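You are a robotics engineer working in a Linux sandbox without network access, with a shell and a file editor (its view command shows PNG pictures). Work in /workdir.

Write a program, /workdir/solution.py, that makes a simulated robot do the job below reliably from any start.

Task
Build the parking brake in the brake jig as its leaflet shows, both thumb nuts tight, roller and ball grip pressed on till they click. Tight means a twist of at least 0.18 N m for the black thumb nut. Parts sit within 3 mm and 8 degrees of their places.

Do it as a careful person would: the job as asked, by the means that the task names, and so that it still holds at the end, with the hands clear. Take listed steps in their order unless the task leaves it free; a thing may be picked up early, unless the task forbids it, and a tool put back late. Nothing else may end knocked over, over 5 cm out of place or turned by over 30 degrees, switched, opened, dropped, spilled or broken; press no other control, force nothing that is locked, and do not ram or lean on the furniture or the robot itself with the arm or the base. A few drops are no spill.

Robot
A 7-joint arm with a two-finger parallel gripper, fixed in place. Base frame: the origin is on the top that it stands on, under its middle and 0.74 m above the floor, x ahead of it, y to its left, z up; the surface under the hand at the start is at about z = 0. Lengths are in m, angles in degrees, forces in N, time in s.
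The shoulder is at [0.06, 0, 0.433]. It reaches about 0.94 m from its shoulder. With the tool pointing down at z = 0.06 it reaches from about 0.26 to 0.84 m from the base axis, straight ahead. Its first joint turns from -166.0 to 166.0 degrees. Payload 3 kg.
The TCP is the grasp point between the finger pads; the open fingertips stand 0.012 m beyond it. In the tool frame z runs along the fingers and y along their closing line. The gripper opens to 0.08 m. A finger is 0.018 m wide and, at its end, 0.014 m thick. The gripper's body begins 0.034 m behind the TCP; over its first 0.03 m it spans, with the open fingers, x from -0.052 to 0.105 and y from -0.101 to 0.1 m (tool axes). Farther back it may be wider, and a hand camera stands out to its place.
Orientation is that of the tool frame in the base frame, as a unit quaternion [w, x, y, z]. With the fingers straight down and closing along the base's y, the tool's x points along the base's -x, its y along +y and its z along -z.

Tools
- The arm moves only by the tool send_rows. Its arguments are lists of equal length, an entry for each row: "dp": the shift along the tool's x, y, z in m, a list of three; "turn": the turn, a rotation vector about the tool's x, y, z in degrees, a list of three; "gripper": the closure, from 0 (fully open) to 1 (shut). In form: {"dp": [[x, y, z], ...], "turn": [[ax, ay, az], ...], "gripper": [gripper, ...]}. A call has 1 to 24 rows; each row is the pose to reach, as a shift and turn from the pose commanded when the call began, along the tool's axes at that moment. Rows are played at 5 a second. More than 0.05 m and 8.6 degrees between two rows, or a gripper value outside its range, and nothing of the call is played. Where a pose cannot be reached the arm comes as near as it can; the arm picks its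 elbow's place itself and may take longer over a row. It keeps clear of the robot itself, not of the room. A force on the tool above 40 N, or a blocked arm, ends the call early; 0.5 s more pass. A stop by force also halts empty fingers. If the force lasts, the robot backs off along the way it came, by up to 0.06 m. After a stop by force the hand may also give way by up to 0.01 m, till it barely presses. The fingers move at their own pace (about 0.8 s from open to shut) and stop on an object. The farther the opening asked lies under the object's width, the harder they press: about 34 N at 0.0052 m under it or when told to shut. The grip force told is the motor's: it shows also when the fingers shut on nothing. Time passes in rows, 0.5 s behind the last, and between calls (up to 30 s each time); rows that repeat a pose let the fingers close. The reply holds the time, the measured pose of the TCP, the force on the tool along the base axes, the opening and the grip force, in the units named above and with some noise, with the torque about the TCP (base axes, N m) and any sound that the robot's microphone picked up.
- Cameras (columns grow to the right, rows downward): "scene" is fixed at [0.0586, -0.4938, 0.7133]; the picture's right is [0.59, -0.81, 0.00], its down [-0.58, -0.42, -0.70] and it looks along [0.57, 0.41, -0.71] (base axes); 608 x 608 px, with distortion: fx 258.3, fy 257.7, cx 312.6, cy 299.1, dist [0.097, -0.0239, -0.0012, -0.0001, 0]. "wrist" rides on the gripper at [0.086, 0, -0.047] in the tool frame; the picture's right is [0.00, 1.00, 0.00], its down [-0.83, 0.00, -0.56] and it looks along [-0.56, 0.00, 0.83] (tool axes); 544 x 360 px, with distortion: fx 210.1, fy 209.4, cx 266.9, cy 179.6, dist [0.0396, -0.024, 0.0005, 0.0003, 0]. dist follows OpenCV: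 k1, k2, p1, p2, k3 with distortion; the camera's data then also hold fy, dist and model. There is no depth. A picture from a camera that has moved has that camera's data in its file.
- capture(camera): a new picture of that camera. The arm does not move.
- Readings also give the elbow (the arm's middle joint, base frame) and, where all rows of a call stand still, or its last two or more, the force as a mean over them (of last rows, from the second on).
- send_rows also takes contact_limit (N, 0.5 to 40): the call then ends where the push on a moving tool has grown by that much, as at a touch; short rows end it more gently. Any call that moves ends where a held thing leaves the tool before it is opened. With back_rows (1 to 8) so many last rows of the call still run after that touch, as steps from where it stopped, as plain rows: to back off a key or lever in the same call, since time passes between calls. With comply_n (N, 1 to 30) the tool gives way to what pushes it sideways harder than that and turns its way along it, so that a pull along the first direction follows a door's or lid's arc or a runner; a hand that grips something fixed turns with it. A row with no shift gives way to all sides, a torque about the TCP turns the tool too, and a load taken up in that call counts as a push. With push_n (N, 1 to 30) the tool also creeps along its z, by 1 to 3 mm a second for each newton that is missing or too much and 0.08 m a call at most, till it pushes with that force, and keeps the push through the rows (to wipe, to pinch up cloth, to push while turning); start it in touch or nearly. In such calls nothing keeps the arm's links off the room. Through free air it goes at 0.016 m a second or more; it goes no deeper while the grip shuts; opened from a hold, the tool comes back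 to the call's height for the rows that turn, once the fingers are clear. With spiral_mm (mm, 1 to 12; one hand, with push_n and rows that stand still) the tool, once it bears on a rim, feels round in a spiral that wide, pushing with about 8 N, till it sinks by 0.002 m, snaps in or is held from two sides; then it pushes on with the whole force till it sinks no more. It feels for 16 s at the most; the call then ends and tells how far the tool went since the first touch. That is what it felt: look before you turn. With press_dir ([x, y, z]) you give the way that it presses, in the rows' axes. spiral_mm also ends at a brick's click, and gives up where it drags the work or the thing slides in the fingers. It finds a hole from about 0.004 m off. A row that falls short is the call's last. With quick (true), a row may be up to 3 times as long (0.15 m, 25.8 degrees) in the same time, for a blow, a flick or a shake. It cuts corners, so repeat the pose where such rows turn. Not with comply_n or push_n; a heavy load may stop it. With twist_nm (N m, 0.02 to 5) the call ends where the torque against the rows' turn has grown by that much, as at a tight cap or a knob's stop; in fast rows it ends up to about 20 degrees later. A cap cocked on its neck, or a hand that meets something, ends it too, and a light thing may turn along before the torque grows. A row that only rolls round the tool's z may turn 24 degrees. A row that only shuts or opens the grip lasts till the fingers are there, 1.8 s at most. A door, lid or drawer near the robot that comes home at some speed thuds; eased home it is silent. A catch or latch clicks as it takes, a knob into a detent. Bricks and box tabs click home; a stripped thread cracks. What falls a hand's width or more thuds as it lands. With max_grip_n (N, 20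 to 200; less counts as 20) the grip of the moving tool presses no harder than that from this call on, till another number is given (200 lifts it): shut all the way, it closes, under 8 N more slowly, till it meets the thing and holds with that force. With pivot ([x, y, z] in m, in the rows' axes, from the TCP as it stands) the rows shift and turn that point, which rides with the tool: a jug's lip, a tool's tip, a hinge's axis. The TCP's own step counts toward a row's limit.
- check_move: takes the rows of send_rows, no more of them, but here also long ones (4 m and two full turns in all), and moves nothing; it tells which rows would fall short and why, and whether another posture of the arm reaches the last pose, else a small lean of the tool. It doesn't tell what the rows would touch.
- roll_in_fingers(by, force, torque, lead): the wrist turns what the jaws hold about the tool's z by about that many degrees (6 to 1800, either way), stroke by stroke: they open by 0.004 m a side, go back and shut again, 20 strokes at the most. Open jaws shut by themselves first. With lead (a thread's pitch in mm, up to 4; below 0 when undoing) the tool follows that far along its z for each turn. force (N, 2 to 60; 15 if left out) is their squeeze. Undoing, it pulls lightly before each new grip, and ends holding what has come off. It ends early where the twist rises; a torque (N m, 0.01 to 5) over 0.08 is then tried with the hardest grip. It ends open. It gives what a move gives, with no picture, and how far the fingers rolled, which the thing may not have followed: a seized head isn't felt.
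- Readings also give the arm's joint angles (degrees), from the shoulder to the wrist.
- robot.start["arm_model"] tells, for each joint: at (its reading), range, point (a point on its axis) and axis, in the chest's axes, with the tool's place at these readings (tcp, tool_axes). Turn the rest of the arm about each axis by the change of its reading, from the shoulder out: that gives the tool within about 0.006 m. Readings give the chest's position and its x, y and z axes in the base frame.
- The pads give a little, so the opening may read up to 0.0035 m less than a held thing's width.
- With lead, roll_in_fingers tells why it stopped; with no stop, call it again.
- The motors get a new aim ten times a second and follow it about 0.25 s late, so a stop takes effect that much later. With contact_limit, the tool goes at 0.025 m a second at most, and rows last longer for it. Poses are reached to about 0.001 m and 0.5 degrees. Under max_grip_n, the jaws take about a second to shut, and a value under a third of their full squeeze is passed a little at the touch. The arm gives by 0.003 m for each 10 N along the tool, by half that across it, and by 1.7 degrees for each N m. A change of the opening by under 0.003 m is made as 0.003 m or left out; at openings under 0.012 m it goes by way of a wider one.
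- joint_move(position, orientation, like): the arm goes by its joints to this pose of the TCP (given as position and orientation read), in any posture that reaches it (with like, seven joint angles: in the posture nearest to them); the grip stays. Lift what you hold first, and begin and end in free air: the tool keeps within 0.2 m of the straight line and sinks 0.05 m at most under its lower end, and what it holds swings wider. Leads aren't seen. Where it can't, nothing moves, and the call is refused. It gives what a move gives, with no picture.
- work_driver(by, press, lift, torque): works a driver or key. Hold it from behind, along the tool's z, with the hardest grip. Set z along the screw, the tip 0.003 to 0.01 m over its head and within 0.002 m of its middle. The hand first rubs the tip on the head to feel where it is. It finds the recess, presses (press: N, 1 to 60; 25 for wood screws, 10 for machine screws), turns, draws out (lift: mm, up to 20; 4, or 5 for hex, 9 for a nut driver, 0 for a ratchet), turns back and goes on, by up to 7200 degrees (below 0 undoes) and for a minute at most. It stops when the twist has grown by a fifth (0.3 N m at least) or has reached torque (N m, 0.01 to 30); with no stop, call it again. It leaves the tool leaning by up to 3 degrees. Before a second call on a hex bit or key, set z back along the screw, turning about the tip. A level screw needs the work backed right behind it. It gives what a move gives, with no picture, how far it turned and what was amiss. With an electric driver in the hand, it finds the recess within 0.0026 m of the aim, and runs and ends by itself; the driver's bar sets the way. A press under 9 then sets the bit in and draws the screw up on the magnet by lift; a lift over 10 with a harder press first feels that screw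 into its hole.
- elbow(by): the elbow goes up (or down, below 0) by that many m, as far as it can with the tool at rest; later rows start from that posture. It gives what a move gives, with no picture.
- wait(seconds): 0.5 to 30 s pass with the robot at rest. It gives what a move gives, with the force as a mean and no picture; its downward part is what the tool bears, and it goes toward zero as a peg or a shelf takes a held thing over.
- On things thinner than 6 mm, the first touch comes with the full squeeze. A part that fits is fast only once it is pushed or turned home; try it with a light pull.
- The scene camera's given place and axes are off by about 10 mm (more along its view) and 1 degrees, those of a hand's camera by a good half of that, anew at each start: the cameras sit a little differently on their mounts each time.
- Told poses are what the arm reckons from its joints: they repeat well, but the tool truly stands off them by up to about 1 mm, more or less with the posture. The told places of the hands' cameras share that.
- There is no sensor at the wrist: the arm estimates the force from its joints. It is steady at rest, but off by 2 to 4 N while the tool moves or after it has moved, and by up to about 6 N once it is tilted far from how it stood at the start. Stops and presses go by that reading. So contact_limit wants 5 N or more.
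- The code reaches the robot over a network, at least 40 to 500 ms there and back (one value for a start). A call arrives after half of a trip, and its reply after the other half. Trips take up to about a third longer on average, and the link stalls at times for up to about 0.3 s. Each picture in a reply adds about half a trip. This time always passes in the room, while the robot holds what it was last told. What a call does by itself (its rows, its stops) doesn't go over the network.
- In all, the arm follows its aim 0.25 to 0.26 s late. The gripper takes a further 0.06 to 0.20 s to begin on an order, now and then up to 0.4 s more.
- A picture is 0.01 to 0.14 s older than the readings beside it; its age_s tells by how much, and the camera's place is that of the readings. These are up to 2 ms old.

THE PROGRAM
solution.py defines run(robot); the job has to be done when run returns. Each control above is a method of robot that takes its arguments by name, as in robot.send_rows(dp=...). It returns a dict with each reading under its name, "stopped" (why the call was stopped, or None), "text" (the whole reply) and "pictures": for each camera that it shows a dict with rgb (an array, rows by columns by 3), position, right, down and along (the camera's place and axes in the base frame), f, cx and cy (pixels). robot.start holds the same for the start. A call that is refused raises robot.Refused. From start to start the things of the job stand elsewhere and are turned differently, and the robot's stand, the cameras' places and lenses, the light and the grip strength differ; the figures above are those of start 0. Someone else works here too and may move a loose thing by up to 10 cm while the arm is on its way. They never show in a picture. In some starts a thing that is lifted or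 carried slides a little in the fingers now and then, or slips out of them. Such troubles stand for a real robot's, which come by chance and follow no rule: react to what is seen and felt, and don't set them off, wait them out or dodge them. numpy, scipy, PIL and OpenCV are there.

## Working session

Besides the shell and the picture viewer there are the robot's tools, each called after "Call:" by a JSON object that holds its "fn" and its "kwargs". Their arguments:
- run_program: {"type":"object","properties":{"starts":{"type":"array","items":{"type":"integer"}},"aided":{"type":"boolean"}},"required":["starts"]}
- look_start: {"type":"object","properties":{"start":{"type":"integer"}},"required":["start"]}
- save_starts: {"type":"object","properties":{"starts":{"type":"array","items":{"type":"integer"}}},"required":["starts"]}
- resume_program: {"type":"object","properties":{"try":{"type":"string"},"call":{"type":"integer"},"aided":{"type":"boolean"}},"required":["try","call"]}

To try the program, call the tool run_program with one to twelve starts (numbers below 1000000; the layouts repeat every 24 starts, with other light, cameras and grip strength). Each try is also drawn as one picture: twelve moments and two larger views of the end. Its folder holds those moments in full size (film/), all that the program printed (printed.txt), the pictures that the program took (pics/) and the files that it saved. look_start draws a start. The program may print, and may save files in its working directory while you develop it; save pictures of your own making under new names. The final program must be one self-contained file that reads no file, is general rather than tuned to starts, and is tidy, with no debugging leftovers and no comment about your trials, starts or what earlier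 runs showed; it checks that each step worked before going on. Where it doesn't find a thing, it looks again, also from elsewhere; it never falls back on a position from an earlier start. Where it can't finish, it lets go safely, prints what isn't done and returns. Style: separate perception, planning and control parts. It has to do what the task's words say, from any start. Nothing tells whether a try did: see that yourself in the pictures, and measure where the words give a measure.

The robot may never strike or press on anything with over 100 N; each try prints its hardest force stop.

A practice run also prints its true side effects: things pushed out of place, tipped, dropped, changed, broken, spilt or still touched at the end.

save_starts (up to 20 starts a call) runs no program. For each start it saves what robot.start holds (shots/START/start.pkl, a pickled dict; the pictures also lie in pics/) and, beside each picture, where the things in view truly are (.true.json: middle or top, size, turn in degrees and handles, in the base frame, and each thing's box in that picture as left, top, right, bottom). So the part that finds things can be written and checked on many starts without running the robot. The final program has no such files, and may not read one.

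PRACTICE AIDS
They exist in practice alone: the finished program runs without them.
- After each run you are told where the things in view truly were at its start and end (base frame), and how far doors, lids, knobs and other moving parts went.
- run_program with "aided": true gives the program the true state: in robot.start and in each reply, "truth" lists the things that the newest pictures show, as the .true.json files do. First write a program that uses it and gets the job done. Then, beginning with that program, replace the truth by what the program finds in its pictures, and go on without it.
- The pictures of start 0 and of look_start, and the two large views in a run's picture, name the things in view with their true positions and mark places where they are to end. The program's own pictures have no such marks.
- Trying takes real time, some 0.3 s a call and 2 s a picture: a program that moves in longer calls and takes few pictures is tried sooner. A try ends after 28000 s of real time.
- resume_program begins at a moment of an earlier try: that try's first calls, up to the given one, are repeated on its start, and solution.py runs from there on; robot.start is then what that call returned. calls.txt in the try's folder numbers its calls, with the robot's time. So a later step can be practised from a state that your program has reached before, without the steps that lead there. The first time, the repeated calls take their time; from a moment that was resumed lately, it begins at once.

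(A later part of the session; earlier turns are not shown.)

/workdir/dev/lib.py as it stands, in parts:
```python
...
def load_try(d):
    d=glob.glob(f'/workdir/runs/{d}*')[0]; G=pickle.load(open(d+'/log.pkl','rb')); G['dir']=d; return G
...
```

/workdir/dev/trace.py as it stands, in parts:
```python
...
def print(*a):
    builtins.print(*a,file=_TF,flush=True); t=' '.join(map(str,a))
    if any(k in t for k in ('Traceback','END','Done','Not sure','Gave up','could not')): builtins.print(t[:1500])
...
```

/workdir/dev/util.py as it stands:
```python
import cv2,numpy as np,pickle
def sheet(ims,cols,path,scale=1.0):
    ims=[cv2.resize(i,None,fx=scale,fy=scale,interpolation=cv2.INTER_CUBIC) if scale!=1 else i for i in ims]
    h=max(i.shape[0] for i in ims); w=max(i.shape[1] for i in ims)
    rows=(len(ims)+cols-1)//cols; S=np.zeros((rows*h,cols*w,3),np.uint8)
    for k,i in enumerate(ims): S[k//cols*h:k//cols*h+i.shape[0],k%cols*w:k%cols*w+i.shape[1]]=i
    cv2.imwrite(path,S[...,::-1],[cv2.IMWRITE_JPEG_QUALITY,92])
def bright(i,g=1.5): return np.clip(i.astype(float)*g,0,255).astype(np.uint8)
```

```bash
cd /workdir && sed -n 1,30p runs/026_start121/trace.txt | cut -c1-200; sed -n 100,135p runs/026_start121/trace.txt | cut -c1-200;  sed -n 160,185p runs/026_start121/trace.txt | cut -c1-200; cat dev/v1.py; ls runs/026_start121/pics | tail -3
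```

```text
#0 t0 cpu3 take_stock 
    saw link score 0.57/0.53 [245. -79.  21.] err[ 0.16 -0.4  -0.6 ] tilt 0/0
    saw cover score 0.67/0.48 [244.  -8.  21.] err[ 0.18  0.07 -0.15] tilt 0/0
    saw collar score 0.49/0.40 [144. -77.  23.] err[ 0.45 -0.03 -0.65] tilt 0/0
    saw collar score 0.46/0.39 [144. -22.  23.] err[ 0.52 -0.06 -0.65] tilt 0/0
    saw lever score 0.51/0.47 [-185.   22.   18.] err[0.4  0.28 0.03] tilt 5/5
    saw ball grip score 0.62/0.59 [389. -18.  15.] err[0.15 0.27 0.1 ] tilt 81/82
    saw bush score 0.67/0.64 [-286. -192.   16.] err[ 1.05  0.35 -0.2 ] tilt 0/0
    saw bush score 0.53/0.52 [-194.  -96.   16.] err[ 0.65 -0.17 -0.2 ] tilt 0/0
    saw mount score 0.47/0.31 [-380. -141.   35.] err[ 0.98 -0.54  0.59] tilt 0/0
    saw roller score 0.33/0.28 [17. -6. 25.] err[ 0.1  -0.28 -0.13] tilt 91/89
    saw thumb nut score 0.61/0.43 [339.  16.   8.] err[ 0.41  0.42 -0.35] tilt 0/0
    saw thumb nut score 0.33/0.27 [183.  89.  18.] err[ 0.5  -0.18 -0.35] tilt 0/0
    saw shoe arm score 0.56/0.36 [-314.  -14.   39.] err[ 0.6  -0.63 -0.91] tilt 9/9
#144 t415 cpu131 build_in mount
    saw roller score 0.35/0.27 [17. -6. 25.] err[ 0.14 -0.11  0.57] tilt 90/89
  #157 t448 cpu133 take roller
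    grip lean 50 ways 1 1 w 22.0 cost 9.7 q[ 93.  58. -48. 158.   6.  10. -60.]
    sight [ 0.23 -0.3  -0.03] err[ 0.37 -0.41  0.54] tilt 90/89
    #167 in hand share 0.33 moved [-0.04 -0.04  0.21] rv[-0. -0.  0.] gap 21.1
  #167 t472 cpu135 put_aside 
    #171 in hand share 0.39 moved [-0.02 -0.08  0.27] rv[ 0.  0. -0.] gap 21.1
    #173 send_rows {'contact_limit': 7} p[255.9 322.1  33. ] F[-0.2 -1.6 -1.1] M[ 0.17 -0.11 -0.09] gap21.1 turn: [340.0, -70.0] / stopped in row 10: touch's line, as far along as the tool got
  #175 t494 cpu136 build_in mount
    saw mount score 0.48/0.27 [-379. -141.   34.] err[ 0.47 -0.82 -0.1 ] tilt 0/0
  #185 t517 cpu138 take mount mount
    grip lean 0 ways 1 1 w 35.7 cost 0.9 q[  35.   39.    2.  117.   -3.   24. -170.]
    sight [0.42 0.25 0.28] err[ 0.89 -0.57  0.18] tilt 0/0
    #196 in hand share 0.35 moved [-0.2  -0.1  -0.71] rv[ 0.  -0.2  0.2] gap 35.9
  #196 t544 cpu139 put_on mount
      view off [ 0.17 -0.11  0.58] rv[0.06 0.16 0.09] mount[ 0.01 -0.43]0.2 lever[ 0.37 -0.01]0.3
      sits shoe arm True share 0.64 shown 2.8 [ 0.07 -0.52 -0.41] rv[-0.2  0.1  0.2]
    built shoe arm [ 0.01 -0.49 -0.  ] rv[-0.   0.   0.2] err[0.27 0.44 0.1 ] tilt 0/0
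#374 t950 cpu156 build_in link
    saw link score 0.53/0.45 [244. -79.  21.] err[ 0.45 -0.34 -0.6 ] tilt 0/0
  #383 t966 cpu157 take link link
    grip lean 30 ways 2 2 w 62.6 cost 15.5 q[-38.  19.  -6. 167.   5.  24.  -5.]
    sight [ 0.24 -0.28 -0.  ] err[ 0.69 -0.62 -0.6 ] tilt 0/0
    #394 in hand share 0.61 moved [-0.03 -0.2  -0.3 ] rv[ 0.  -0.1 -0. ] gap 61.6
  #394 t994 cpu159 put_on link
  #394 t994 cpu159 put_aside 
    #398 in hand share 0.64 moved [-0.02  0.06  0.02] rv[ 0.  -0.1 -0. ] gap 61.6
    #400 send_rows {'contact_limit': 7} p[341.2 216.2  15.2] F[ 0.4  0.3 -1.2] M[ 0.02 -0.25 -0.3 ] gap61.6 turn: [130.0, -280.0] / stops so far: 1, the hardest at 40 N / stopped in row 10: the force 
#402 t1015 cpu160 build_in link
    saw link score 0.54/0.54 [-110. -200.    3.] err[ 0.74  0.24 -0.6 ] tilt 0/0
  #413 t1038 cpu160 take link link
    grip lean 0 ways 1 1 w 16.0 cost 1.6 q[ 43.  28.   0. 154.   2.  -2. -49.]
    sight [-0.11  0.25 -0.07] err[ 0.63  0.49 -0.67] tilt 0/0
    #424 in hand share 0.34 moved [-0.01 -0.1  -0.79] rv[ 0.   0.1 -0. ] gap 14.8
  #424 t1064 cpu161 put_on link
    #427 in hand share 0.48 moved [-0.01 -0.17  0.2 ] rv[-0.  0. -0.] gap 14.8
      view off [ 0.39 -0.33  0.11] rv[0.03 0.02 0.02] mount[-0.03 -0.33]0.7 lever[ 0.29 -0.02]-0.0 shoe [ 0.59 -0.6 ]0.5
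    #430 in hand share 0.48 moved [-0.01  0.1  -0.14] rv[ 0. -0. -0.] gap 14.8
      view off [ 0.35 -0.5   0.15] rv[-0.   -0.01 -0.08] mount[ 0.06 -0.45]1.0 lever[ 0.29 -0.01]-0.0 shoe [ 0.76 -0.45]0.5
    slide_on True off [ 0.   -0.06 -1.92] F[ 1.1 -1.3 -0.2]
      view off [0.12 0.26 0.17] rv[0.14 0.06 0.09] mount[-0.17 -0.03]0.2 lever[ 0.6  -0.14]-0.0 shoe [0.79 0.15]0.2
      sits link True share 0.56 shown 2.8 [0.2  0.02 0.56] rv[-0.6  0.3 -0.1]
    built link [0.19 0.01 0.  ] rv[ 0.   0.  -0.1] err[ 0.25  0.38 -0.47] tilt 0/0
#442 t1099 cpu163 build_in collar
    saw collar score 0.54/0.32 [144. -22.  23.] err[ 0.52  0.05 -0.65] tilt 0/0
  #451 t1119 cpu165 take collar collar
    grip lean 10 ways 1 1 w 17.8 cost 1.3 q[-32.  22.  -0. 170. -26.  -2.  30.]
    sight [ 0.16 -0.38  0.02] err[ 0.68 -0.34 -0.63] tilt 0/0
    #462 in hand share 0.42 moved [-0.02 -0.33 -0.21] rv[ 0.  0. -0.] gap 17.2
  #462 t1149 cpu168 put_on collar
    #466 in hand share 0.56 moved [-0.02 -0.06 -0.05] rv[-0. -0. -0.] gap 17.2
    #523 in hand share 0.21 moved [-0.   -0.09  5.55] rv[ 0. -0. -0.] gap 17.2
#527 t1294 cpu177 build_in collar
    saw collar score 0.82/0.76 [-108. -199.    5.] err[ 0.35 -0.22 -0.65] tilt 0/0
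  #538 t1319 cpu180 take collar collar
    grip lean 0 ways 1 1 w 17.8 cost 1.5 q[ 46.  28.   0. 155.   2.  -3. -62.]
    sight [0.3  0.32 0.06] err[ 0.65  0.1  -0.59] tilt 0/0
    #549 in hand share 0.67 moved [-0.02 -0.19 -0.72] rv[0. 0. 0.] gap 16.8
  #549 t1349 cpu182 put_on collar
    #553 in hand share 0.44 moved [-0.01  0.04  0.14] rv[-0.  0. -0.] gap 16.8
      view off [-0.15 -0.28  0.27] rv[ 0.05  0.05 -0.08] mount[-0.26  0.49]0.0 lever[ 0.14 -0.25]-0.2 shoe [0.35 0.04]0.2
    #556 in hand share 0.54 moved [-0.01  0.01  0.03] rv[ 0.  0. -0.] gap 16.8
      view off [ 0.1  -0.3   0.07] rv[ 0.04  0.   -0.12] mount[-0.13  0.54]-0.1 lever[ 0.14 -0.28]-0.3 shoe [0.41 0.05]0.3
    #558 send_rows {'contact_limit': 7} p[369.1 -40.8  49.1] F[ 0.6 -1.2  0.8] M[ 0.34 -0.17  0.02] gap16.8 turn: [150.0, -320.0] / stops so far: 2, the hardest at 40 N / stopped in row 22: touch's li
    slide_on True off [-0.13  0.09 -0.23] F[ 0.6 -1.2  0.8]
      view off [-0.16  0.04  0.25] rv[-0.02 -0.16 -0.2 ] mount[-0.11  0.44]-0.4 lever[ 0.29 -0.19]-0.3 shoe [ 0.04 -0.08]0.5
      sits collar True share 0.46 shown 1.6 [ 0.01 -0.01 -0.48] rv[-0.  0. -0.]
    built collar [0. 0. 0.] rv[0. 0. 0.] err[0.6  0.16 0.45] tilt 0/0
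#565 t1385 cpu183 build_in cover
    saw cover score 0.76/0.49 [245.  -8.  21.] err[ 0.49  0.11 -0.15] tilt 0/0
  #576 t1408 cpu183 take cover cover
    grip lean 40 ways 1 1 w 42.0 cost 16.7 q[ 42.  45. -40. 168.  17.   7. -58.]
    sight [ 0.11 -0.19 -0.1 ] err[ 0.59 -0.08 -0.25] tilt 0/0
    #587 in hand share 0.50 moved [-0.07  0.16 -0.19] rv[-0.1 -0.   0.1] gap 41.0
  #587 t1432 cpu184 put_on cover
  #587 t1432 cpu184 put_aside 
    #591 in hand share 0.50 moved [-0.1  -0.13  0.18] rv[ 0.1  0.  -0.1] gap 41.0
"""v1.py TRY n1 n2 .. : views nearest to those calls with the believed world drawn"""
from lib import *
G=load_try(sys.argv[1]); ims=[]
for n in sys.argv[2:]:
    m=min(G['views'],key=lambda m:abs(m['n']-int(n))); v=view_of(G,m); w=world_from(m['state'])
    items=[(p.body,p.pose) for p in w.parts if p.pose is not None and p is not (w.parts[m['state']['held']] if m['state']['held'] is not None else None)]
    if m['state']['held'] is not None: items.append((w.parts[m['state']['held']].body,v.tool@m['state']['held_at']))
    z=float(os.environ.get('Z',1.2)); c=tuple(map(int,os.environ.get('C','0,0,544,360').split(',')))
    im=draw(v,items,scale=z,crop=c) if os.environ.get('D') else cv2.resize(bright(v.rgb[c[1]:c[3],c[0]:c[2]],1.4),None,fx=z,fy=z,interpolation=cv2.INTER_CUBIC)
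    cv2.putText(im,f"{m['n']} {m['tags'][-1] if m['tags'] else ''}",(4,14),0,.5,(255,255,0),1); ims.append(im)
k=int(os.environ.get('K',2))
while len(ims)%k: ims.append(ims[0]*0)
cv2.imwrite('v/a.png',np.vstack([np.hstack(ims[i:i+k]) for i in range(0,len(ims),k)])[...,::-1])
996_wrist.png
999_wrist.json
999_wrist.png
```

```bash
cd /workdir/dev && python3 - <<'E'
from lib import *
G=load_try('026_start121')
print([ (m['n'],m['tags'][-1]) for m in G['views'] if 440<m['n']<530])
E
D=1 OMP_NUM_THREADS=1 Z=2 C=140,60,420,280 K=3 python3 v1.py 026_start121 445 448 451 481 484 487
```

```text
[(442, 'check link link'), (445, 'inspect collar'), (448, 'inspect collar'), (451, 'inspect collar'), (456, 'sight collar'), (462, 'take collar collar'), (466, 'line_up collar'), (469, 'line_up collar'), (475, 'check collar collar'), (478, 'check collar collar'), (481, 'inspect collar'), (484, 'inspect collar'), (487, 'inspect collar'), (492, 'sight collar'), (503, 'inspect collar'), (506, 'inspect collar'), (509, 'inspect collar'), (513, 'sight collar'), (520, 'take collar collar'), (523, 'put_aside ')]
```

View /workdir/dev/v/a.png

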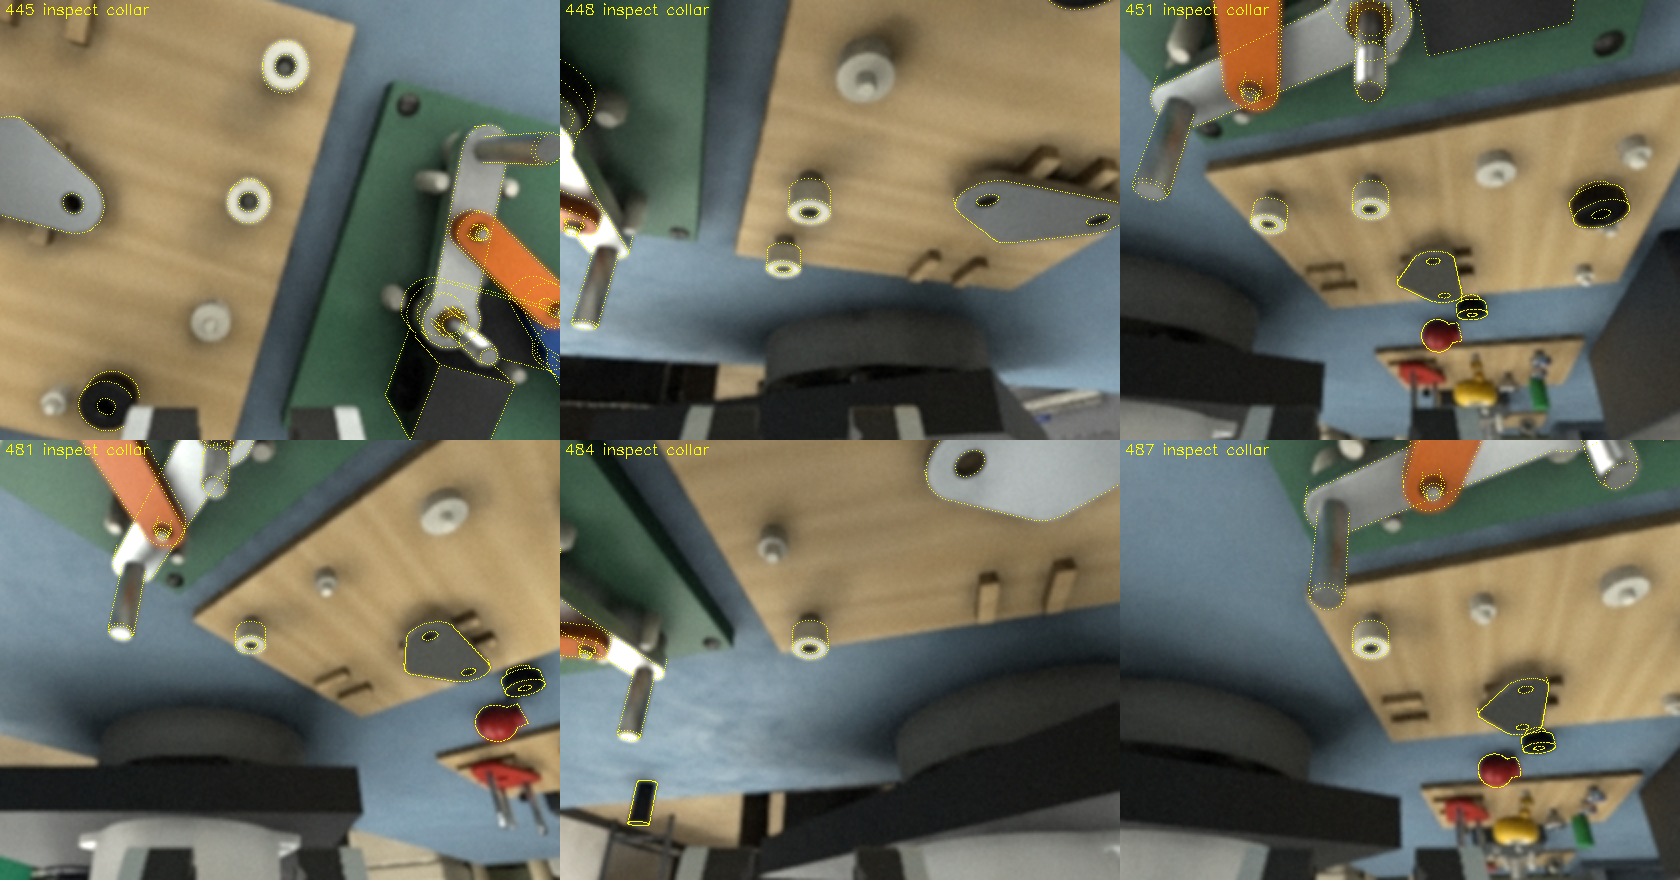

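```bash
cd /workdir && cat src/c2_search.py
```

```text
# ======================================================================================================================
# Perception: finding things
# ======================================================================================================================

FLAT_SLACK = (0.01, 0.01, 1e-6, 1e-6, 1e-6, 0.1)
# The heights at which a part can stand: the bench, the boards, the jig's plate, the boards' rails and pegs.
SHELVES = np.array([0, 10, 14, 18]) * MM


def near_things(things, point, reach):
    return [(body, frame) for body, frame in things
            if np.linalg.norm(apply(frame, body.centre) - point) < body.radius + reach]


def open_pixels(view, things):
    """A mask of the pixels that none of the solids (solid, pose) covers."""
    mask = np.ones(view.rgb.shape[:2], np.uint8)
    for solid, frame in things + [(solid, frame) for body, frame in view.hand for solid in body.solids]:
        corners = apply(frame, solid.surface(0) if solid.large else solid.corners)
        corners = corners[(corners - view.eye) @ view.pose[:3, 2] > 0.02]
        if len(corners) > 2:
            hull = cv2.convexHull(np.round(view.project(corners)[0]).astype(np.int32))
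            cv2.fillConvexPoly(mask, hull, 0)
            cv2.polylines(mask, [hull], True, 0, 2)
    return mask


class Evidence:
    """From 0 to 1: how well several views agree that points lie in something of one material."""

    def __init__(self, views, material, known=()):
        alike = [(solid, frame) for body, frame in known for solid in body.solids
                 if solid.material in (material, None) or body is LEAFLET]
        self.layers = [(view, np.dstack([np.log(0.1 + 0.9 * view.likeness(material)), np.ones(view.rgb.shape[:2])])
                        .astype(np.float32) * open_pixels(view, alike)[..., None]) for view in views]

    def __call__(self, points):
        total = np.zeros(points.shape[:-1] + (2,), np.float32)
        for view, layer in self.layers:
            pixels, shown = view.project(points)
            total += shown[..., None] * sample(layer, pixels)
        return np.exp(total[..., 0] / np.maximum(total[..., 1], 1)) * (total[..., 1] > min(2, len(self.layers)) - 0.5)


class Volume(Grid):
    """The evidence for a material in the cells round a place, and the room that known things take up there."""
    HEIGHT = 0.085

    def __init__(self, views, material, known, middle, half, cell):
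        super().__init__(np.r_[middle[:2] - half, -1.5 * cell], np.r_[middle[:2] + half, self.HEIGHT], cell)
        self.depth = self.points[..., 2].copy()
        for body, frame in known:
            for solid in body.solids:
                corners = (apply(frame, solid.corners) - self.low) / cell
                cells = tuple(slice(max(0, int(low) - 2), max(0, int(high) + 4))
                              for low, high in zip(corners.min(0), corners.max(0)))
                self.depth[cells] = np.minimum(self.depth[cells], solid.distance(apply(inverse(frame), self.points[cells])))
        self.evidence = Evidence(views, material)(self.points.reshape(self.shape[0], -1, 3)).reshape(self.shape)
        self.evidence[self.depth < 0] = -0.3
        self.tops = np.where(self.depth < cell, self.points[..., 2] - np.maximum(self.depth, 0), 0).max(2)

    def clearance(self, points):
        """How far sets of points are above what could bear them."""
        return (points[..., 2] - self.tops[self.cells(points)[:2]]).min(-1)

    def rays(self, views, count, steps=7):
        """For some pixels that show the material, points along their rays where the other views allow it."""
        points, rays = self.points[(self.evidence > 0.55) & (self.depth > 1.5 * MM)], [np.zeros((0, steps, 3))]
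        for view in views if len(points) else ():
            pixels, ranges = view.project(points)[0], np.linalg.norm(points - view.eye, axis=1)
            bins = np.floor(pixels / (1.3 * self.cell * view.focal / ranges.mean())) @ (1, 1e4)
            order = np.lexsort((ranges, bins))
            _, first, sizes = np.unique(bins[order], return_index=True, return_counts=True)
            rays.append(points[order[first[:, None] + (np.outer(sizes - 1, np.linspace(0, 1, steps)) + 0.5).astype(int)]])
        rays = np.concatenate(rays)
        return rays[np.random.default_rng(1).permutation(len(rays))[:count]]


def placed(points, centres, rotations):
    return centres[:, None] + points @ rotations.transpose(0, 2, 1)


def in_batches(function, *arrays, size=300):
    return np.concatenate([function(*(array[k:k + size] for array in arrays)) for k in range(0, len(arrays[0]), size)] or [[]])


def climb(rate, centres, rotations, spread, rounds, brood, origin=np.zeros(3), is_round=False, kept=6):
    """Better and better poses, bred from the best of those given; the best distinct ones with their rates. origin is
    where the poses' origin lies from the centres."""
    random, marks = np.random.default_rng(1), np.eye(3)[2:] if is_round else np.eye(3)[::2]
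    for count in range(rounds):
        rates = in_batches(rate, centres, rotations)
        traits = np.c_[centres / 0.01, (marks @ rotations.transpose(0, 2, 1)).reshape(len(rates), -1) / 0.5]
        best, rest = [], np.argsort(-rates)[:2000]
        while len(rest) and len(best) < max(kept, 40 * 0.7 ** count):
            best.append(rest[0])
            rest = rest[np.linalg.norm(traits[rest] - traits[rest[0]], axis=1) > 1]
        if count == rounds - 1:
            return [(rates[k], pose(centres[k] + rotations[k] @ origin, rotations[k])) for k in best]
        parents = np.resize(best, brood)
        steps = random.normal(size=(brood, 6)) * spread * 0.75 ** count
        steps[:len(best)] = 0
        centres = centres[parents] + steps[:, :3]
        rotations = Rotation.from_rotvec(steps[:, 3:]).as_matrix() @ rotations[parents]


def find_flat(kind, views, known, frame, xs, ys, yaws, tries=1500):
    """A thing that stands level in a region of the frame's plane, with its score."""
    def rate(centres, rotations):
        inside, outside = (evidence(placed(probes - kind.body.centre, centres, rotations)).mean(1)
                           for probes in (kind.inside, kind.outside))
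        return inside - outside

    evidence = Evidence(views, kind.material, known)
    x, y, yaw = np.random.default_rng(1).uniform(*np.transpose([xs, ys, yaws]), (tries, 3)).T
    rotations = frame[:3, :3] @ Rotation.from_rotvec(np.outer(yaw, EZ), degrees=True).as_matrix()
    centres = apply(frame, np.c_[x, y, 0 * x]) + rotations @ kind.body.centre
    return climb(rate, centres, rotations, (0.012, 0.012, 0, 0, 0, 0.08), 8, 300, -kind.body.centre)[0]


def find_seeds(kind, views, known, frame, xs, ys, count):
    """The likeliest places of a part in a region of the frame's plane, with their scores."""
    cell = max(2 * MM, np.sqrt(np.ptp(xs) * np.ptp(ys) / 40000))
    grid = np.stack(np.meshgrid(np.arange(*xs, cell), np.arange(*ys, cell)), -1)
    points = np.stack([apply(frame, np.dstack([grid, np.full(grid.shape[:2], z * MM)])) for z in (5, 12, 20, 28, 36)])
    levels = Evidence(views, kind.material, known)(points.reshape(-1, grid.shape[1], 3)) ** 2
    size, seeds = min(kind.body.radius / 2.2, 0.014) / cell, []
    levels = np.stack([cv2.GaussianBlur(level, (0, 0), size) - 0.7 * cv2.GaussianBlur(level, (0, 0), 3 * size)
                       for level in levels.reshape(points.shape[:3])])
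    levels[:, STAND.distance(points[0] * (1, 1, 0) + 0.09 * EZ) < 0] = 0
    while len(seeds) < count and levels.max() > 0.06:
        seeds.append((levels.max(), points[np.unravel_index(levels.argmax(), levels.shape)]))
        levels[:, np.linalg.norm(points[0, ..., :2] - seeds[-1][1][:2], axis=2) < 0.8 * kind.body.radius + 0.006] = 0
    return seeds


def best_views(views, known, point, count):
    """Views that show the point from close by and from directions well apart."""
    around = point + 0.012 * np.array([EX, -EX, EY, -EY, EZ])
    large = [(body, frame) for body, frame in known if body in (STAND, FIXTURES, LEAFLET)]
    rest, chosen = [view for view in views if view.sees(around, large).all()], []
    while rest and len(chosen) < count:
        chosen.append(min(rest, key=lambda view: np.linalg.norm(view.eye - point) * (
            1 + ramp(angle_between(point - view.eye, view.pose[:3, 2]), 30, 60)
            + sum(ramp(angle_between(view.eye - point, other.eye - point), 25, 0) for other in chosen))))
        rest.remove(chosen[-1])
    return chosen


class Sighting:
    """A part's pose fitted to the edges. Its worth is mostly the fit's share, and a little its being a usual pose."""

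    def __init__(self, kind, frame, views, known, level=False):
        centre = apply(frame, kind.body.centre)
        if level:
            frame = nudged(frame, np.r_[0, 0, 0, np.radians(turn_vector(align(frame[:3, 2], EZ)))], centre)
        fit = Fit([(kind.body, frame)], views, near_things(known, centre, 0.1),
                  (0.005,) * 3 + ((1e-6, 1e-6, 0.2) if level else (0.2,) * 3), most=200)
        sunk = -apply(fit.pose, kind.body.corners)[:, 2].min()
        drop = min(SHELVES + sunk, key=abs)
        self.pose = shifted(fit.pose, drop * EZ) if level and abs(drop) < 1.7 * MM else fit.pose
        self.worth = fit.share * min(1, fit.shown) * ramp(sunk, 8 * MM, 2 * MM) * (1.07 if level else 1)


def settle(kind, frame, views, known):
    """A free fit of a part and, if it lies nearly level, a level one. A round part's slight tilt can't be told."""
    free = Sighting(kind, frame, views, known)
    tilt = angle_between(free.pose[:3, 2], EZ)
    level = [Sighting(kind, free.pose, views, known, True)] if tilt * kind.body.radius < 0.5 else []
    return level if kind.round and tilt < 14 else [free] + level


class PoseSearch:
    """Finds the pose of a part round a seed: first one that lies within what the views show of its colour and covers
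    that, then one that fits the edges as well."""

    def __init__(self, kind, views, known, seed):
        self.kind, self.known, self.seed, self.random = kind, known, seed, np.random.default_rng(1)
        self.views, radius = best_views(views, known, seed, 5), kind.body.radius
        self.volume = Volume(self.views, kind.material, near_things(known, seed, 2 * radius + 0.02), seed,
                             1.8 * radius + 0.008, np.clip(radius / 18, 1.2 * MM, 2.2 * MM))
        self.rays = self.volume.rays(self.views, 200)

    def fill(self, centres, rotations):
        kind, volume = self.kind, self.volume
        inside, skin = (placed(probes - kind.body.centre, centres, rotations) for probes in (kind.inside, kind.skin))
        lean = np.abs(np.arccos(np.clip(rotations[:, 2, 2], -1, 1)) - np.arccos(kind.rest[2, 2]))
        return (volume.evidence[volume.cells(inside)].mean(1) - 0.1 * ramp(volume.clearance(skin), 1 * MM, 8 * MM)
                - 0.06 * ramp(lean, 0, 0.8))

    def rate(self, centres, rotations):
        local = (self.rays.reshape(-1, 3) - centres[:, None]).astype(np.float32) @ rotations.astype(np.float32)
        misses = self.kind.distances[self.kind.grid.cells(local + self.kind.body.centre.astype(np.float32))]
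        cover = ramp(misses.reshape(len(centres), len(self.rays), -1).min(2), 3 * MM, 0).mean(1)
        return (self.fill(centres, rotations) + cover) / 2

    def rough_poses(self, leans, tries):
        """Good poses with their rates, bred from ones that lean from the part's rest by about so many radians."""
        kind, volume, random = self.kind, self.volume, self.random
        odds = np.maximum(volume.evidence, 0.01) ** 4 * (np.linalg.norm(volume.points - self.seed, axis=-1) < 0.02)
        anchors = volume.points.reshape(-1, 3)[random.choice(odds.size, tries, p=odds.ravel() / odds.sum())]
        spins = Rotation.from_rotvec(np.outer(random.uniform(0, 2 * np.pi, tries), EZ))
        tilts = Rotation.from_rotvec(random.normal(size=(tries, 3)) * np.resize(leans, tries)[:, None])
        rotations = (spins * tilts).as_matrix() @ kind.rest
        starts = kind.inside[random.integers(len(kind.inside), size=tries)] - kind.body.centre
        centres = anchors - np.einsum('nij,nj->ni', rotations, starts)
        kept = np.argsort(-in_batches(self.fill, centres, rotations))[:tries // 8]
        swing = min(0.25, 0.004 / kind.body.radius + 0.06)
        spread = (0.003,) * 3 + (min(swing, max(leans)),) * 2 + (swing,)
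        return climb(self.rate, centres[kept], rotations[kept], spread, 9, tries // 30, -kind.body.centre, kind.round)

    def judged(self, frame):
        sightings = settle(self.kind, frame, self.views[:4], self.known)
        for sighting in sightings:
            where = apply(sighting.pose, self.kind.body.centre)[None], sighting.pose[None, :3, :3]
            sighting.score = sighting.worth * self.fill(*where)[0]
            sighting.merit = sighting.worth * max(0, self.rate(*where)[0]) ** 2
        return sightings

    def best(self, *guesses):
        """The best sighting, or None. Poses that are likely already can be given as guesses."""
        if len(self.views) < 2 or len(self.rays) < 20:
            return None
        found = self.rough_poses([0], 6000)[:2] + self.rough_poses([0.1, 0.3, 1.5], 24000)
        good = [frame for rate, frame in found if rate >= max(rate for rate, _ in found) - 0.12]
        sightings = [sighting for frame in good + list(guesses) for sighting in self.judged(frame)]
        for _ in range(6):
            best = max(sightings, key=lambda sighting: sighting.merit)
            step = self.random.normal(size=6) * ((1.5 * MM,) * 3 + (min(0.2, 0.003 / self.kind.body.radius + 0.06),) * 3)
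            if best.worth > 0.1:
                sightings += self.judged(nudged(best.pose, step, apply(best.pose, self.kind.body.centre)))
        return max(sightings, key=lambda sighting: sighting.merit)

    def confirm(self, frame):
        """The sighting of a part that is likely to be in this pose still, or None."""
        if len(self.views) > 1 and len(self.rays) >= 20:
            sighting = max(self.judged(frame), key=lambda sighting: sighting.merit)
            if sighting.score > 0.45 and sighting.merit > 0.35 and apart(sighting.pose, frame)[0] < 2 * MM:
                return sighting
        return self.best(frame)
```

```bash
cd /workdir && cat dev/lib.py; cat src/c1_views.py
```

```text
import sys,glob,pickle,time,os
sys.path[:0]=['/workdir/dev']
from util import *
_src=''.join(open(f).read() for f in sorted(glob.glob('/workdir/src/*.py')))
open('/workdir/dev/_all.py','w').write(_src)
from _all import *
np.set_printoptions(suppress=True,linewidth=170,precision=2)
def survey(s): return pickle.load(open(glob.glob(f'/workdir/runs/0[01][09]_start{s}/log.pkl')[0],'rb'))
def show(T): return f"{np.round(T[:3,3]*1000,2)} rv {np.round(turn_vector(T[:3,:3]),2)}"
COL=dict(bench=(70,100,140),wood=(200,170,110),green=(0,130,0),blue=(0,0,255),red=(255,0,0),orange=(255,130,0),black=(0,0,0),grey=(255,255,255))
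def classmap(v):
    L=np.stack([v.likeness(m) for m in COL]+[np.full(v.rgb.shape[:2],.3)],2)
    return (L/L.sum(2,keepdims=True))**2@np.array(list(COL.values())+[(255,0,255)])/((L/L.sum(2,keepdims=True))**2).sum(2,keepdims=True)
def draw(v,items,scale=4,margin=8,gain=1.5,crop=None,size=None,others=()):
    U=[]
    for body,T in items:
        idx=body.outline(apply(inverse(T),v.eye),T[2,:3],3000)[0]; P=apply(T,body.edge_points[idx]); U.append(v.project(P)[0][v.sees(P,others)])
    U=np.vstack(U)
    if crop: x0,y0,x1,y1=crop
    elif not len(U): x0,y0,x1,y1=0,0,*v.rgb.shape[1::-1]
    else: x0,y0=np.maximum(U.min(0)-margin,0).astype(int); x1,y1=np.minimum(U.max(0)+margin,v.rgb.shape[1::-1]).astype(int)
    if size: scale=size/max(x1-x0,y1-y0)
    im=cv2.resize(bright(v.rgb[y0:y1,x0:x1],gain),None,fx=scale,fy=scale,interpolation=cv2.INTER_CUBIC); w=2 if scale>2.5 else 1
    for u in U:
        x,y=np.round((u-[x0,y0]+.5)*scale-.5-(w-1)/2).astype(int); im[max(y,0):max(y+w,0),max(x,0):max(x+w,0)]=(255,255,0)
    return im
def ray(v,u):
    K=np.array([[v.focal[0],0,v.centre[0]],[0,v.focal[1],v.centre[1]],[0,0,1]])
    x=cv2.undistortPoints(np.array([[u]],float),K,v.distortion)[0,0]
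    return v.eye,v.pose[:3,:3]@unit([x[0],x[1],1])
def tri(obs):
    A=np.zeros((3,3));b=np.zeros(3)
    for v,u in obs:
        o,d=ray(v,u); M=np.eye(3)-np.outer(d,d); A+=M; b+=M@o
    return np.linalg.solve(A,b)
def onplane(v,u,J,axis,val):
    o,d=ray(v,u); o=apply(inverse(J),o); d=d@J[:3,:3]; return (o+d*(val/1000-o[axis])/d[axis])*1000
def fit_dims(make,dims,groups,free,reaches=(2,1.5,1,1,1),dsig=1.5):
    """groups: [T,views,slack(,others)] one pose each"""
    d0=dict(dims); dims=dict(dims); nf=len(free); n=nf+6*len(groups); acc=np.zeros(n)
    L=np.diag(1/np.r_[[dsig]*nf,np.concatenate([g[2] for g in groups])]**2)
    for reach in reaches:
        so=make(dims); body=Body(so,surface_step=.05); D=[]
        for k in free:
            s2=make({**dims,k:dims[k]+0.02}); disp=np.zeros_like(body.edge_points)
            for j,(a,b) in enumerate(zip(so,s2)):
                sel=body.edge_solid==j
                if not sel.any() or (a.corners.shape==b.corners.shape and np.allclose(a.corners,b.corners,atol=1e-9)): continue
                N=body.edge_normals[sel]; P=body.edge_points[sel]; off=np.zeros((len(P),2))
                for f in (0,1):
                    pl=b.planes[(N[:,f]@b.planes[:,:3].T).argmax(1)]; off[:,f]=-((P*pl[:,:3]).sum(1)+pl[:,3])
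                    pl=a.planes[(N[:,f]@a.planes[:,:3].T).argmax(1)]; off[:,f]+=((P*pl[:,:3]).sum(1)+pl[:,3])
                disp[sel]=np.einsum('nij,nj->ni',np.linalg.pinv(N),off)/0.02
            D.append(disp)
        D=np.stack(D,1); from scipy.spatial import cKDTree; tree=cKDTree(body.edge_points); H=L.copy(); b=-L@acc
        for j,g in enumerate(groups):
            T=g[0]
            for v in g[1]:
                o=Outline(v,body,T,g[3] if len(g)>3 else (),2000)
                if not len(o.points): continue
                P,A,d,w,_=o.match(T,reach); J=np.zeros((len(P),n)); J[:,:nf]=np.einsum('nfi,ni->nf',D[tree.query(o.points)[1]],A@T[:3,:3])
                J[:,nf+6*j:nf+6*j+6]=motion_rates(P,A,T[:3,3]); H+=J.T@(J*w[:,None]); b+=J.T@(w*d)
        st=np.linalg.solve(H,b); acc+=st
        for k,x in zip(free,st): dims[k]+=x
        for j,g in enumerate(groups): g[0]=nudged(g[0],st[nf+6*j:nf+6*j+6],g[0][:3,3])
    print({k:round(float(dims[k]),2) for k in free})
    return dims,Body(make(dims),surface_step=.05)
TN={'mount':'studded brake mount','bush':'flanged bronze bush','lever':'long blue brake lever','shoe arm':'silver shoe arm','link':'orange toggle link','collar':'white nylon collar','cover':'grey brake cover','thumb nut':'black thumb nut','roller':'fluted shoe roller','ball grip':'red ball grip','first board':'first brake kitting board','second board':'second brake kitting board','leaflet':'brake leaflet'}
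def truth_of(L):
    d={}
    for l in L:
        for t in l['truth'] or []: d[t['name'],tuple(np.round(t['centre'],2))]=t
    return list(d.values())
def err(kind,T,truth):
    c=apply(T,kind.body.centre); ts=[t for t in truth if t['name']==TN[kind.name]]
    if not ts: return 999,0,0
    t=min(ts,key=lambda t:np.linalg.norm(c-t['centre'])); tilt=angle_between(T[:3,2],EZ)
    return np.linalg.norm(c-t['centre'])*1000,tilt,t['tilt']
def survey2(s):
    J,X,b,n,L=pickle.load(open(sorted(glob.glob(f'/workdir/runs/*_start{s}/log.pkl'))[-1],'rb'))
    vs=[View(l['pic'],b,X) for l in L]
    for v in vs: v.hand=fingers(v.told@inverse(CAMERA),.08)
    return J,vs,n,L

def fit_pose(body,frame,views,others=(),**o): return Fit([(body,frame)],views,others,**o).pose
def agreement(body,frame,views,others=()):
    f=Fit([(body,frame)],views,others,reaches=()); return f.share,f.shown
import json
def load_try(d):
    d=glob.glob(f'/workdir/runs/{d}*')[0]; G=pickle.load(open(d+'/log.pkl','rb')); G['dir']=d; return G
def view_of(G,m):
    if isinstance(m,int): m=next(x for x in G['views'] if x['n']==m)
    f=sorted(glob.glob(G['dir']+'/pics/*_wrist.png'),key=lambda f:int(f.split('/')[-1].split('_')[0]))[[x['n'] for x in G['views']].index(m['n'])-len(G['views'])][:-4]; p=json.load(open(f+'.json')); p['rgb']=cv2.imread(f+'.png')[...,::-1].copy()
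    v=View(p,m['state']['bench'],m['state']['mounting'] if m['n']>30 else G['views'][-1]['state']['mounting'],m['state'].get('camera',CAMERA)); v.hand=fingers(v.tool,m['gap']); v.meta=m; return v
def world_from(st):
    w=World()
    for t,p in zip([w.jig,w.leaflet]+w.boards+w.parts,st['poses']): t.pose=p[0] if isinstance(p,tuple) else p
    for seat,k in zip(w.seats,st.get('seats',())): seat.part=None if k is None else w.parts[k]
    return w


# ======================================================================================================================
# Perception: pictures, colours and edges
# ======================================================================================================================

def ramp(value, none, full):
    return np.clip((value - none) / (full - none), 0, 1)


def bench_colour(rgb):
    """The colour of the blue-grey bench, against which all other colours are judged."""
    pixels = cv2.GaussianBlur(rgb.astype(np.float32), (0, 0), 1.5)[::2, ::2].reshape(-1, 3) + 4
    blueness = np.log(pixels[:, 2] / pixels[:, 0])
    plain = (np.abs(np.log(pixels[:, 1] ** 2 / (pixels[:, 0] * pixels[:, 2]))) < 0.25) & (pixels[:, 1] > 35)
    counts, edges = np.histogram(blueness[plain], 120, (-0.3, 0.9))
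    counts = np.convolve(counts, np.ones(5), 'same')
    bluest = np.flatnonzero(counts > 0.25 * counts.max())[-1]
    peak = edges[max(0, bluest - 8) + counts[max(0, bluest - 8):].argmax()]
    return np.median(pixels[plain & (np.abs(blueness - peak) < 0.04)], 0)


# How much a pixel looks like each material, from its blueness, greenness and lightness (logarithms; bench = 0).
MATERIALS = {
    'bench': lambda b, g, v: ramp(np.abs(b), 0.16, 0.08) * ramp(np.abs(g), 0.12, 0.06),
    'wood': lambda b, g, v: ramp(np.abs(b + 0.7), 0.3, 0.16) * ramp(np.abs(g - 0.05), 0.14, 0.08),
    'green': lambda b, g, v: ramp(g, 0.07, 0.15) * ramp(np.abs(b + 0.13), 0.4, 0.25),
    'blue': lambda b, g, v: ramp(b, 0.15, 0.4) * ramp(g, 0.25, 0.1),
    'red': lambda b, g, v: ramp(g - 0.1 * b, -0.03, -0.15) * ramp(b, -0.4, -0.7),
    'orange': lambda b, g, v: ramp(b, -0.9, -1.2) * ramp(g - 0.1 * b, -0.15, -0.03),
    'black': lambda b, g, v: ramp(np.abs(b + 0.25) - 0.4 * ramp(v, -0.8, -1.7), 0.24, 0.13)
    * ramp(g - 0.2 * ramp(v, -1.6, -2.6), 0.13, 0.06) * ramp(v, 0.3, -0.2),
    'grey': lambda b, g, v: ramp(np.abs(b + 0.29), 0.23, 0.13) * ramp(np.abs(g), 0.12, 0.06) * ramp(v, -1.1, -0.7)}


def told_pose(picture):
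    axes = Rotation.from_matrix(np.c_[picture['right'], picture['down'], picture['along']]).as_matrix()
    return pose(picture['position'], axes)


class View:
    """One picture with its camera. camera is the told camera's pose in the tool, and mounting the true one's in that."""

    def __init__(self, picture, bench, mounting=np.eye(4), camera=CAMERA):
        self.rgb, self.bench, self.told = picture['rgb'], bench, told_pose(picture)
        self.pose, self.tool = self.told @ mounting, self.told @ inverse(camera)
        self.focal = np.array([picture['f'], picture['fy']])
        self.centre = np.array([picture['cx'], picture['cy']]) - 0.5
        self.distortion = np.array(picture['dist'], float)
        self.image = cv2.GaussianBlur(self.rgb.astype(np.float32), (0, 0), 0.6)
        self.hand = []
        self._likeness = {}

    @property
    def eye(self):
        return self.pose[:3, 3]

    def likeness(self, material, pixels=None):
        """From 0 to 1: how much the picture, or a grid of its pixels, looks like the material."""
        if material not in self._likeness:
            logs = np.log((self.image + 4) / self.bench.astype(np.float32))
            blueness, greenness = logs[..., 2] - logs[..., 0], logs[..., 1] - (logs[..., 0] + logs[..., 2]) / 2
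            self._likeness[material] = (255 * MATERIALS[material](blueness, greenness, logs.mean(2))).astype(np.uint8)
        return (self._likeness[material] if pixels is None else sample(self._likeness[material], pixels)) / np.float32(255)

    def project(self, points):
        """Pixels of points, and which of them lie inside the picture."""
        local = apply(inverse(self.pose), points)
        flat = local[..., :2] / np.maximum(local[..., 2:], 5 * MM)
        x, y = flat[..., 0], flat[..., 1]
        k1, k2, p1, p2, k3 = self.distortion
        r2 = np.minimum(x * x + y * y, 3.0)
        bent = flat * (1 + r2 * (k1 + r2 * (k2 + r2 * k3)))[..., None]
        bent += np.stack([2 * p1 * x * y + p2 * (r2 + 2 * x * x), p1 * (r2 + 2 * y * y) + 2 * p2 * x * y], -1)
        pixels = bent * self.focal + self.centre
        size = np.array(self.rgb.shape[1::-1])
        return pixels, (local[..., 2] > 0.02) & np.all((pixels > 3) & (pixels < size - 4), -1)

    def pixel_rates(self, points):
        """How the pixels of points move with them (n x 2 x 3)."""
        local = apply(inverse(self.pose), points)
        rates = self.pose[:3, :2].T[None] - (local[:, :2] / local[:, 2:])[:, :, None] * self.pose[:3, 2]
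        return rates * (self.focal / local[:, 2:])[:, :, None]

    def sees(self, points, others=()):
        """Which points lie in the picture and are hidden neither by the fingers nor by the other things."""
        shown = self.project(points)[1]
        for body, frame in itertools.chain(self.hand, others):
            back = inverse(frame)
            if shown.any() and body.may_block(apply(back, points), apply(back, self.eye)):
                shown[shown] = ~body.blocks(apply(back, points[shown]), apply(back, self.eye))
        return shown


def sample(image, pixels):
    """Image values at a grid of pixels."""
    return cv2.remap(image, pixels.astype(np.float32), None, cv2.INTER_LINEAR, borderMode=cv2.BORDER_REPLICATE)


class Outline:
    """The edges that a body shows in one view, to be matched with the picture's edges."""

    def __init__(self, view, body, frame, others=(), most=400):
        index, contour, outward, stride = body.outline(apply(inverse(frame), view.eye), frame[2, :3], most)
        shown = view.sees(apply(frame, body.edge_points[index]), others)
        self.shown = body.edge_lengths[index] @ shown / body.edge_lengths[index].sum()
        self.view, self.contour, self.outward, index = view, contour[shown], outward[shown], index[shown]
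        self.points, self.tangents = body.edge_points[index], body.edge_tangents[index]
        self.materials, self.rim = body.edge_material[index], body.edge_is_rim[index]
        self.lengths = body.edge_lengths[index] * stride

    def match(self, frame, reach):
        """Per sample: its place, its pixel rate across the edge, the offset to the edge seen, a weight, its length."""
        if not len(self.points):
            return np.zeros((0, 3)), np.zeros((0, 3)), np.zeros(0), np.zeros(0), np.zeros(0)
        view, points = self.view, apply(frame, self.points)
        pixels, rates = view.project(points)[0], view.pixel_rates(points)
        along = np.einsum('nij,nj->ni', rates, self.tangents @ frame[:3, :3].T)
        lengths, along = np.linalg.norm(along, axis=1) * self.lengths, unit(along)
        across = np.c_[along[:, 1], -along[:, 0]]
        across *= np.where(np.einsum('ni,nij,nj->n', across, rates, self.outward @ frame[:3, :3].T) < 0, -1, 1)[:, None]
        steps = np.arange(-np.ceil(5 * reach) - 4, np.ceil(5 * reach) + 7) * 0.5
        grid = pixels[:, None] + steps[:, None] * across[:, None]
        colours = sample(view.image, grid + 0.6 * along[:, None]) + sample(view.image, grid - 0.6 * along[:, None])
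        contrast = np.linalg.norm(colours[:, 2:] - colours[:, :-2], axis=2)[:, 2:-4] * (50 / view.bench[1])
        likeness = np.zeros(grid.shape[:2], np.float32)
        for material in set(self.materials):
            rows = self.materials == material
            likeness[rows] = view.likeness(material, grid[rows])
        inside, outside, steps = likeness[:, :-8], likeness[:, 8:], steps[3:-5]
        fits = np.where(self.contour[:, None], inside * (1 - 0.7 * outside), 0.35 * np.maximum(inside, outside)) + 0.02
        before, middle, after = contrast[:, :-2], contrast[:, 1:-1], contrast[:, 2:]
        strength = ((middle > before) & (middle >= after)) * fits[:, 1:-1] * middle ** 2 / (middle ** 2 + 7 ** 2)
        best = np.arange(len(points)), (strength * np.exp(-0.5 * (steps[1:-1] / reach) ** 2)).argmax(1)
        bend = np.minimum(before[best] - 2 * middle[best] + after[best], -1e-6)
        offsets = steps[1:-1][best[1]] + np.clip(0.25 * (before[best] - after[best]) / bend, -0.3, 0.3)
        weights = lengths * strength[best] / (1 + (offsets / (0.8 * reach)) ** 2)
        return points, np.einsum('ni,nij->nj', across, rates), offsets, weights, lengths


def motion_rates(points, rates, centre):
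    """How the samples' offsets change with a shift of their body and its turn about centre."""
    return np.c_[rates, np.cross(points - centre, rates)]


class Fit:
    """The rigid motion that lays the edges of a group of (body, pose) on the pictures' edges.

    slack tells how far the group may shift along the axes and turn about them (m, radians), and play how far each
    view may be off sideways. Outlines may also swell by a fraction of a pixel, so that a thing's apparent size doesn't
    count for more than it can. share is the part of the edges that the pictures bear out, and shown the number
    of whole outlines that this rests on."""

    def __init__(self, group, views, others=(), slack=(0.01,) * 3 + (0.4,) * 3, reaches=(3, 2, 2, 1.5, 1, 1),
                 axes=np.eye(3), centre=None, play=0.7 * MM, most=300):
        self.group, self.views, self.others, self.most = group, views, list(others), most
        self.centre = apply(group[0][1], group[0][0].centre) if centre is None else centre
        basis = np.eye(7 + 2 * len(views))
        basis[:3, :3] = basis[3:6, 3:6] = axes
        self.stiffness = basis @ np.diag(1 / np.square([*slack, 0.15] + [play, play] * len(views))) @ basis.T
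        self.motion, self.moved, self.outlines, self.drawn_at = np.eye(4), np.zeros(len(basis)), [], None
        for reach in reaches:
            self._step(reach)
        self.pose = self.motion @ group[0][1]
        sums = sum((np.array([weights.sum(), lengths @ np.where(outline.contour, 1, 0.35), outline.shown / len(group)])
                    for _, outline, (*_, weights, lengths) in self._matches(1.2)), np.zeros(3))
        self.share, self.shown = sums[0] / max(sums[1], 1e-9), sums[2]

    def _matches(self, reach):
        now = self.motion @ pose(self.centre)
        if self.drawn_at is None or apart(now, self.drawn_at)[0] > 2 * MM or apart(now, self.drawn_at)[1] > 2:
            things, self.drawn_at = [(body, self.motion @ frame) for body, frame in self.group], now
            self.outlines = [[Outline(view, *thing, things[:k] + things[k + 1:] + self.others, self.most)
                              for k, thing in enumerate(things)] for view in self.views]
        for k, view in enumerate(self.views):
            own = slice(7 + 2 * k, 9 + 2 * k)
            motion = shifted(self.motion, view.pose[:3, :2] @ self.moved[own])
            for outline, (_, frame) in zip(self.outlines[k], self.group):
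                yield own, outline, outline.match(motion @ frame, reach)

    def _step(self, reach):
        centre = apply(self.motion, self.centre)
        normal, pull = self.stiffness.copy(), -self.stiffness @ self.moved
        for own, outline, (points, rates, offsets, weights, _) in self._matches(reach):
            jacobian = np.zeros((len(points), len(pull)))
            jacobian[:, :7] = np.c_[motion_rates(points, rates, centre), outline.contour | outline.rim]
            jacobian[:, own] = rates @ outline.view.pose[:3, :2]
            normal += jacobian.T @ (jacobian * weights[:, None]) / reach
            pull += jacobian.T @ (weights * (offsets - jacobian[:, 6] * self.moved[6])) / reach
        step = np.linalg.solve(normal, pull)
        self.motion, self.moved = nudged(self.motion, step[:6], centre), self.moved + step


def calibrate(views, jig, mounting, reaches, seen_at=()):
    """The jig's pose and the true seat of the hand camera (as a change of its told pose), from views of the jig.
    seen_at may tell roughly where each view by itself puts the jig."""
    count, moved = len(views), np.zeros(12 + 6 * len(views))
    jig = flat_pose(*jig[:2, 3], 0, yaw_of(jig))
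    for k, frame in enumerate(seen_at):
        moved[12 + 6 * k:15 + 6 * k] = jig[:3, 3] - frame[:3, 3]
    for reach in reaches:
        play = np.array([0.3 * MM] * 3 + [0.0005] * 3) * (1 if reach < 1.6 else 3 * reach)
        slack = np.r_[[0.008] * 3, [0.02] * 3, 0.02, 0.02, 0.15 * MM, 0.0005, 0.0005, 0.2, np.tile(play, count)]
        normal, pull = np.diag(slack ** -2), -moved * slack ** -2
        for k, view in enumerate(views):
            own = slice(12 + 6 * k, 18 + 6 * k)
            view.pose = nudged(view.told @ mounting, moved[own], jig[:3, 3])
            points, rates, offsets, weights, _ = Outline(view, JIG, jig).match(jig, reach)
            jacobian = np.zeros((len(points), len(moved)))
            jacobian[:, :6] = -motion_rates(points, rates, view.eye) @ np.kron(np.eye(2), view.pose[:3, :3])
            jacobian[:, 6:12] = motion_rates(points, rates, jig[:3, 3])
            jacobian[:, own] = -jacobian[:, 6:12]
            normal += jacobian.T @ (jacobian * weights[:, None])
            pull += jacobian.T @ (weights * offsets)
        step = np.linalg.solve(normal, pull)
        moved += step
        mounting, jig = mounting @ nudged(np.eye(4), step[:6], np.zeros(3)), nudged(jig, step[6:12], jig[:3, 3])
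    for view in views:
        view.pose = view.told @ mounting
    return jig, mounting
```

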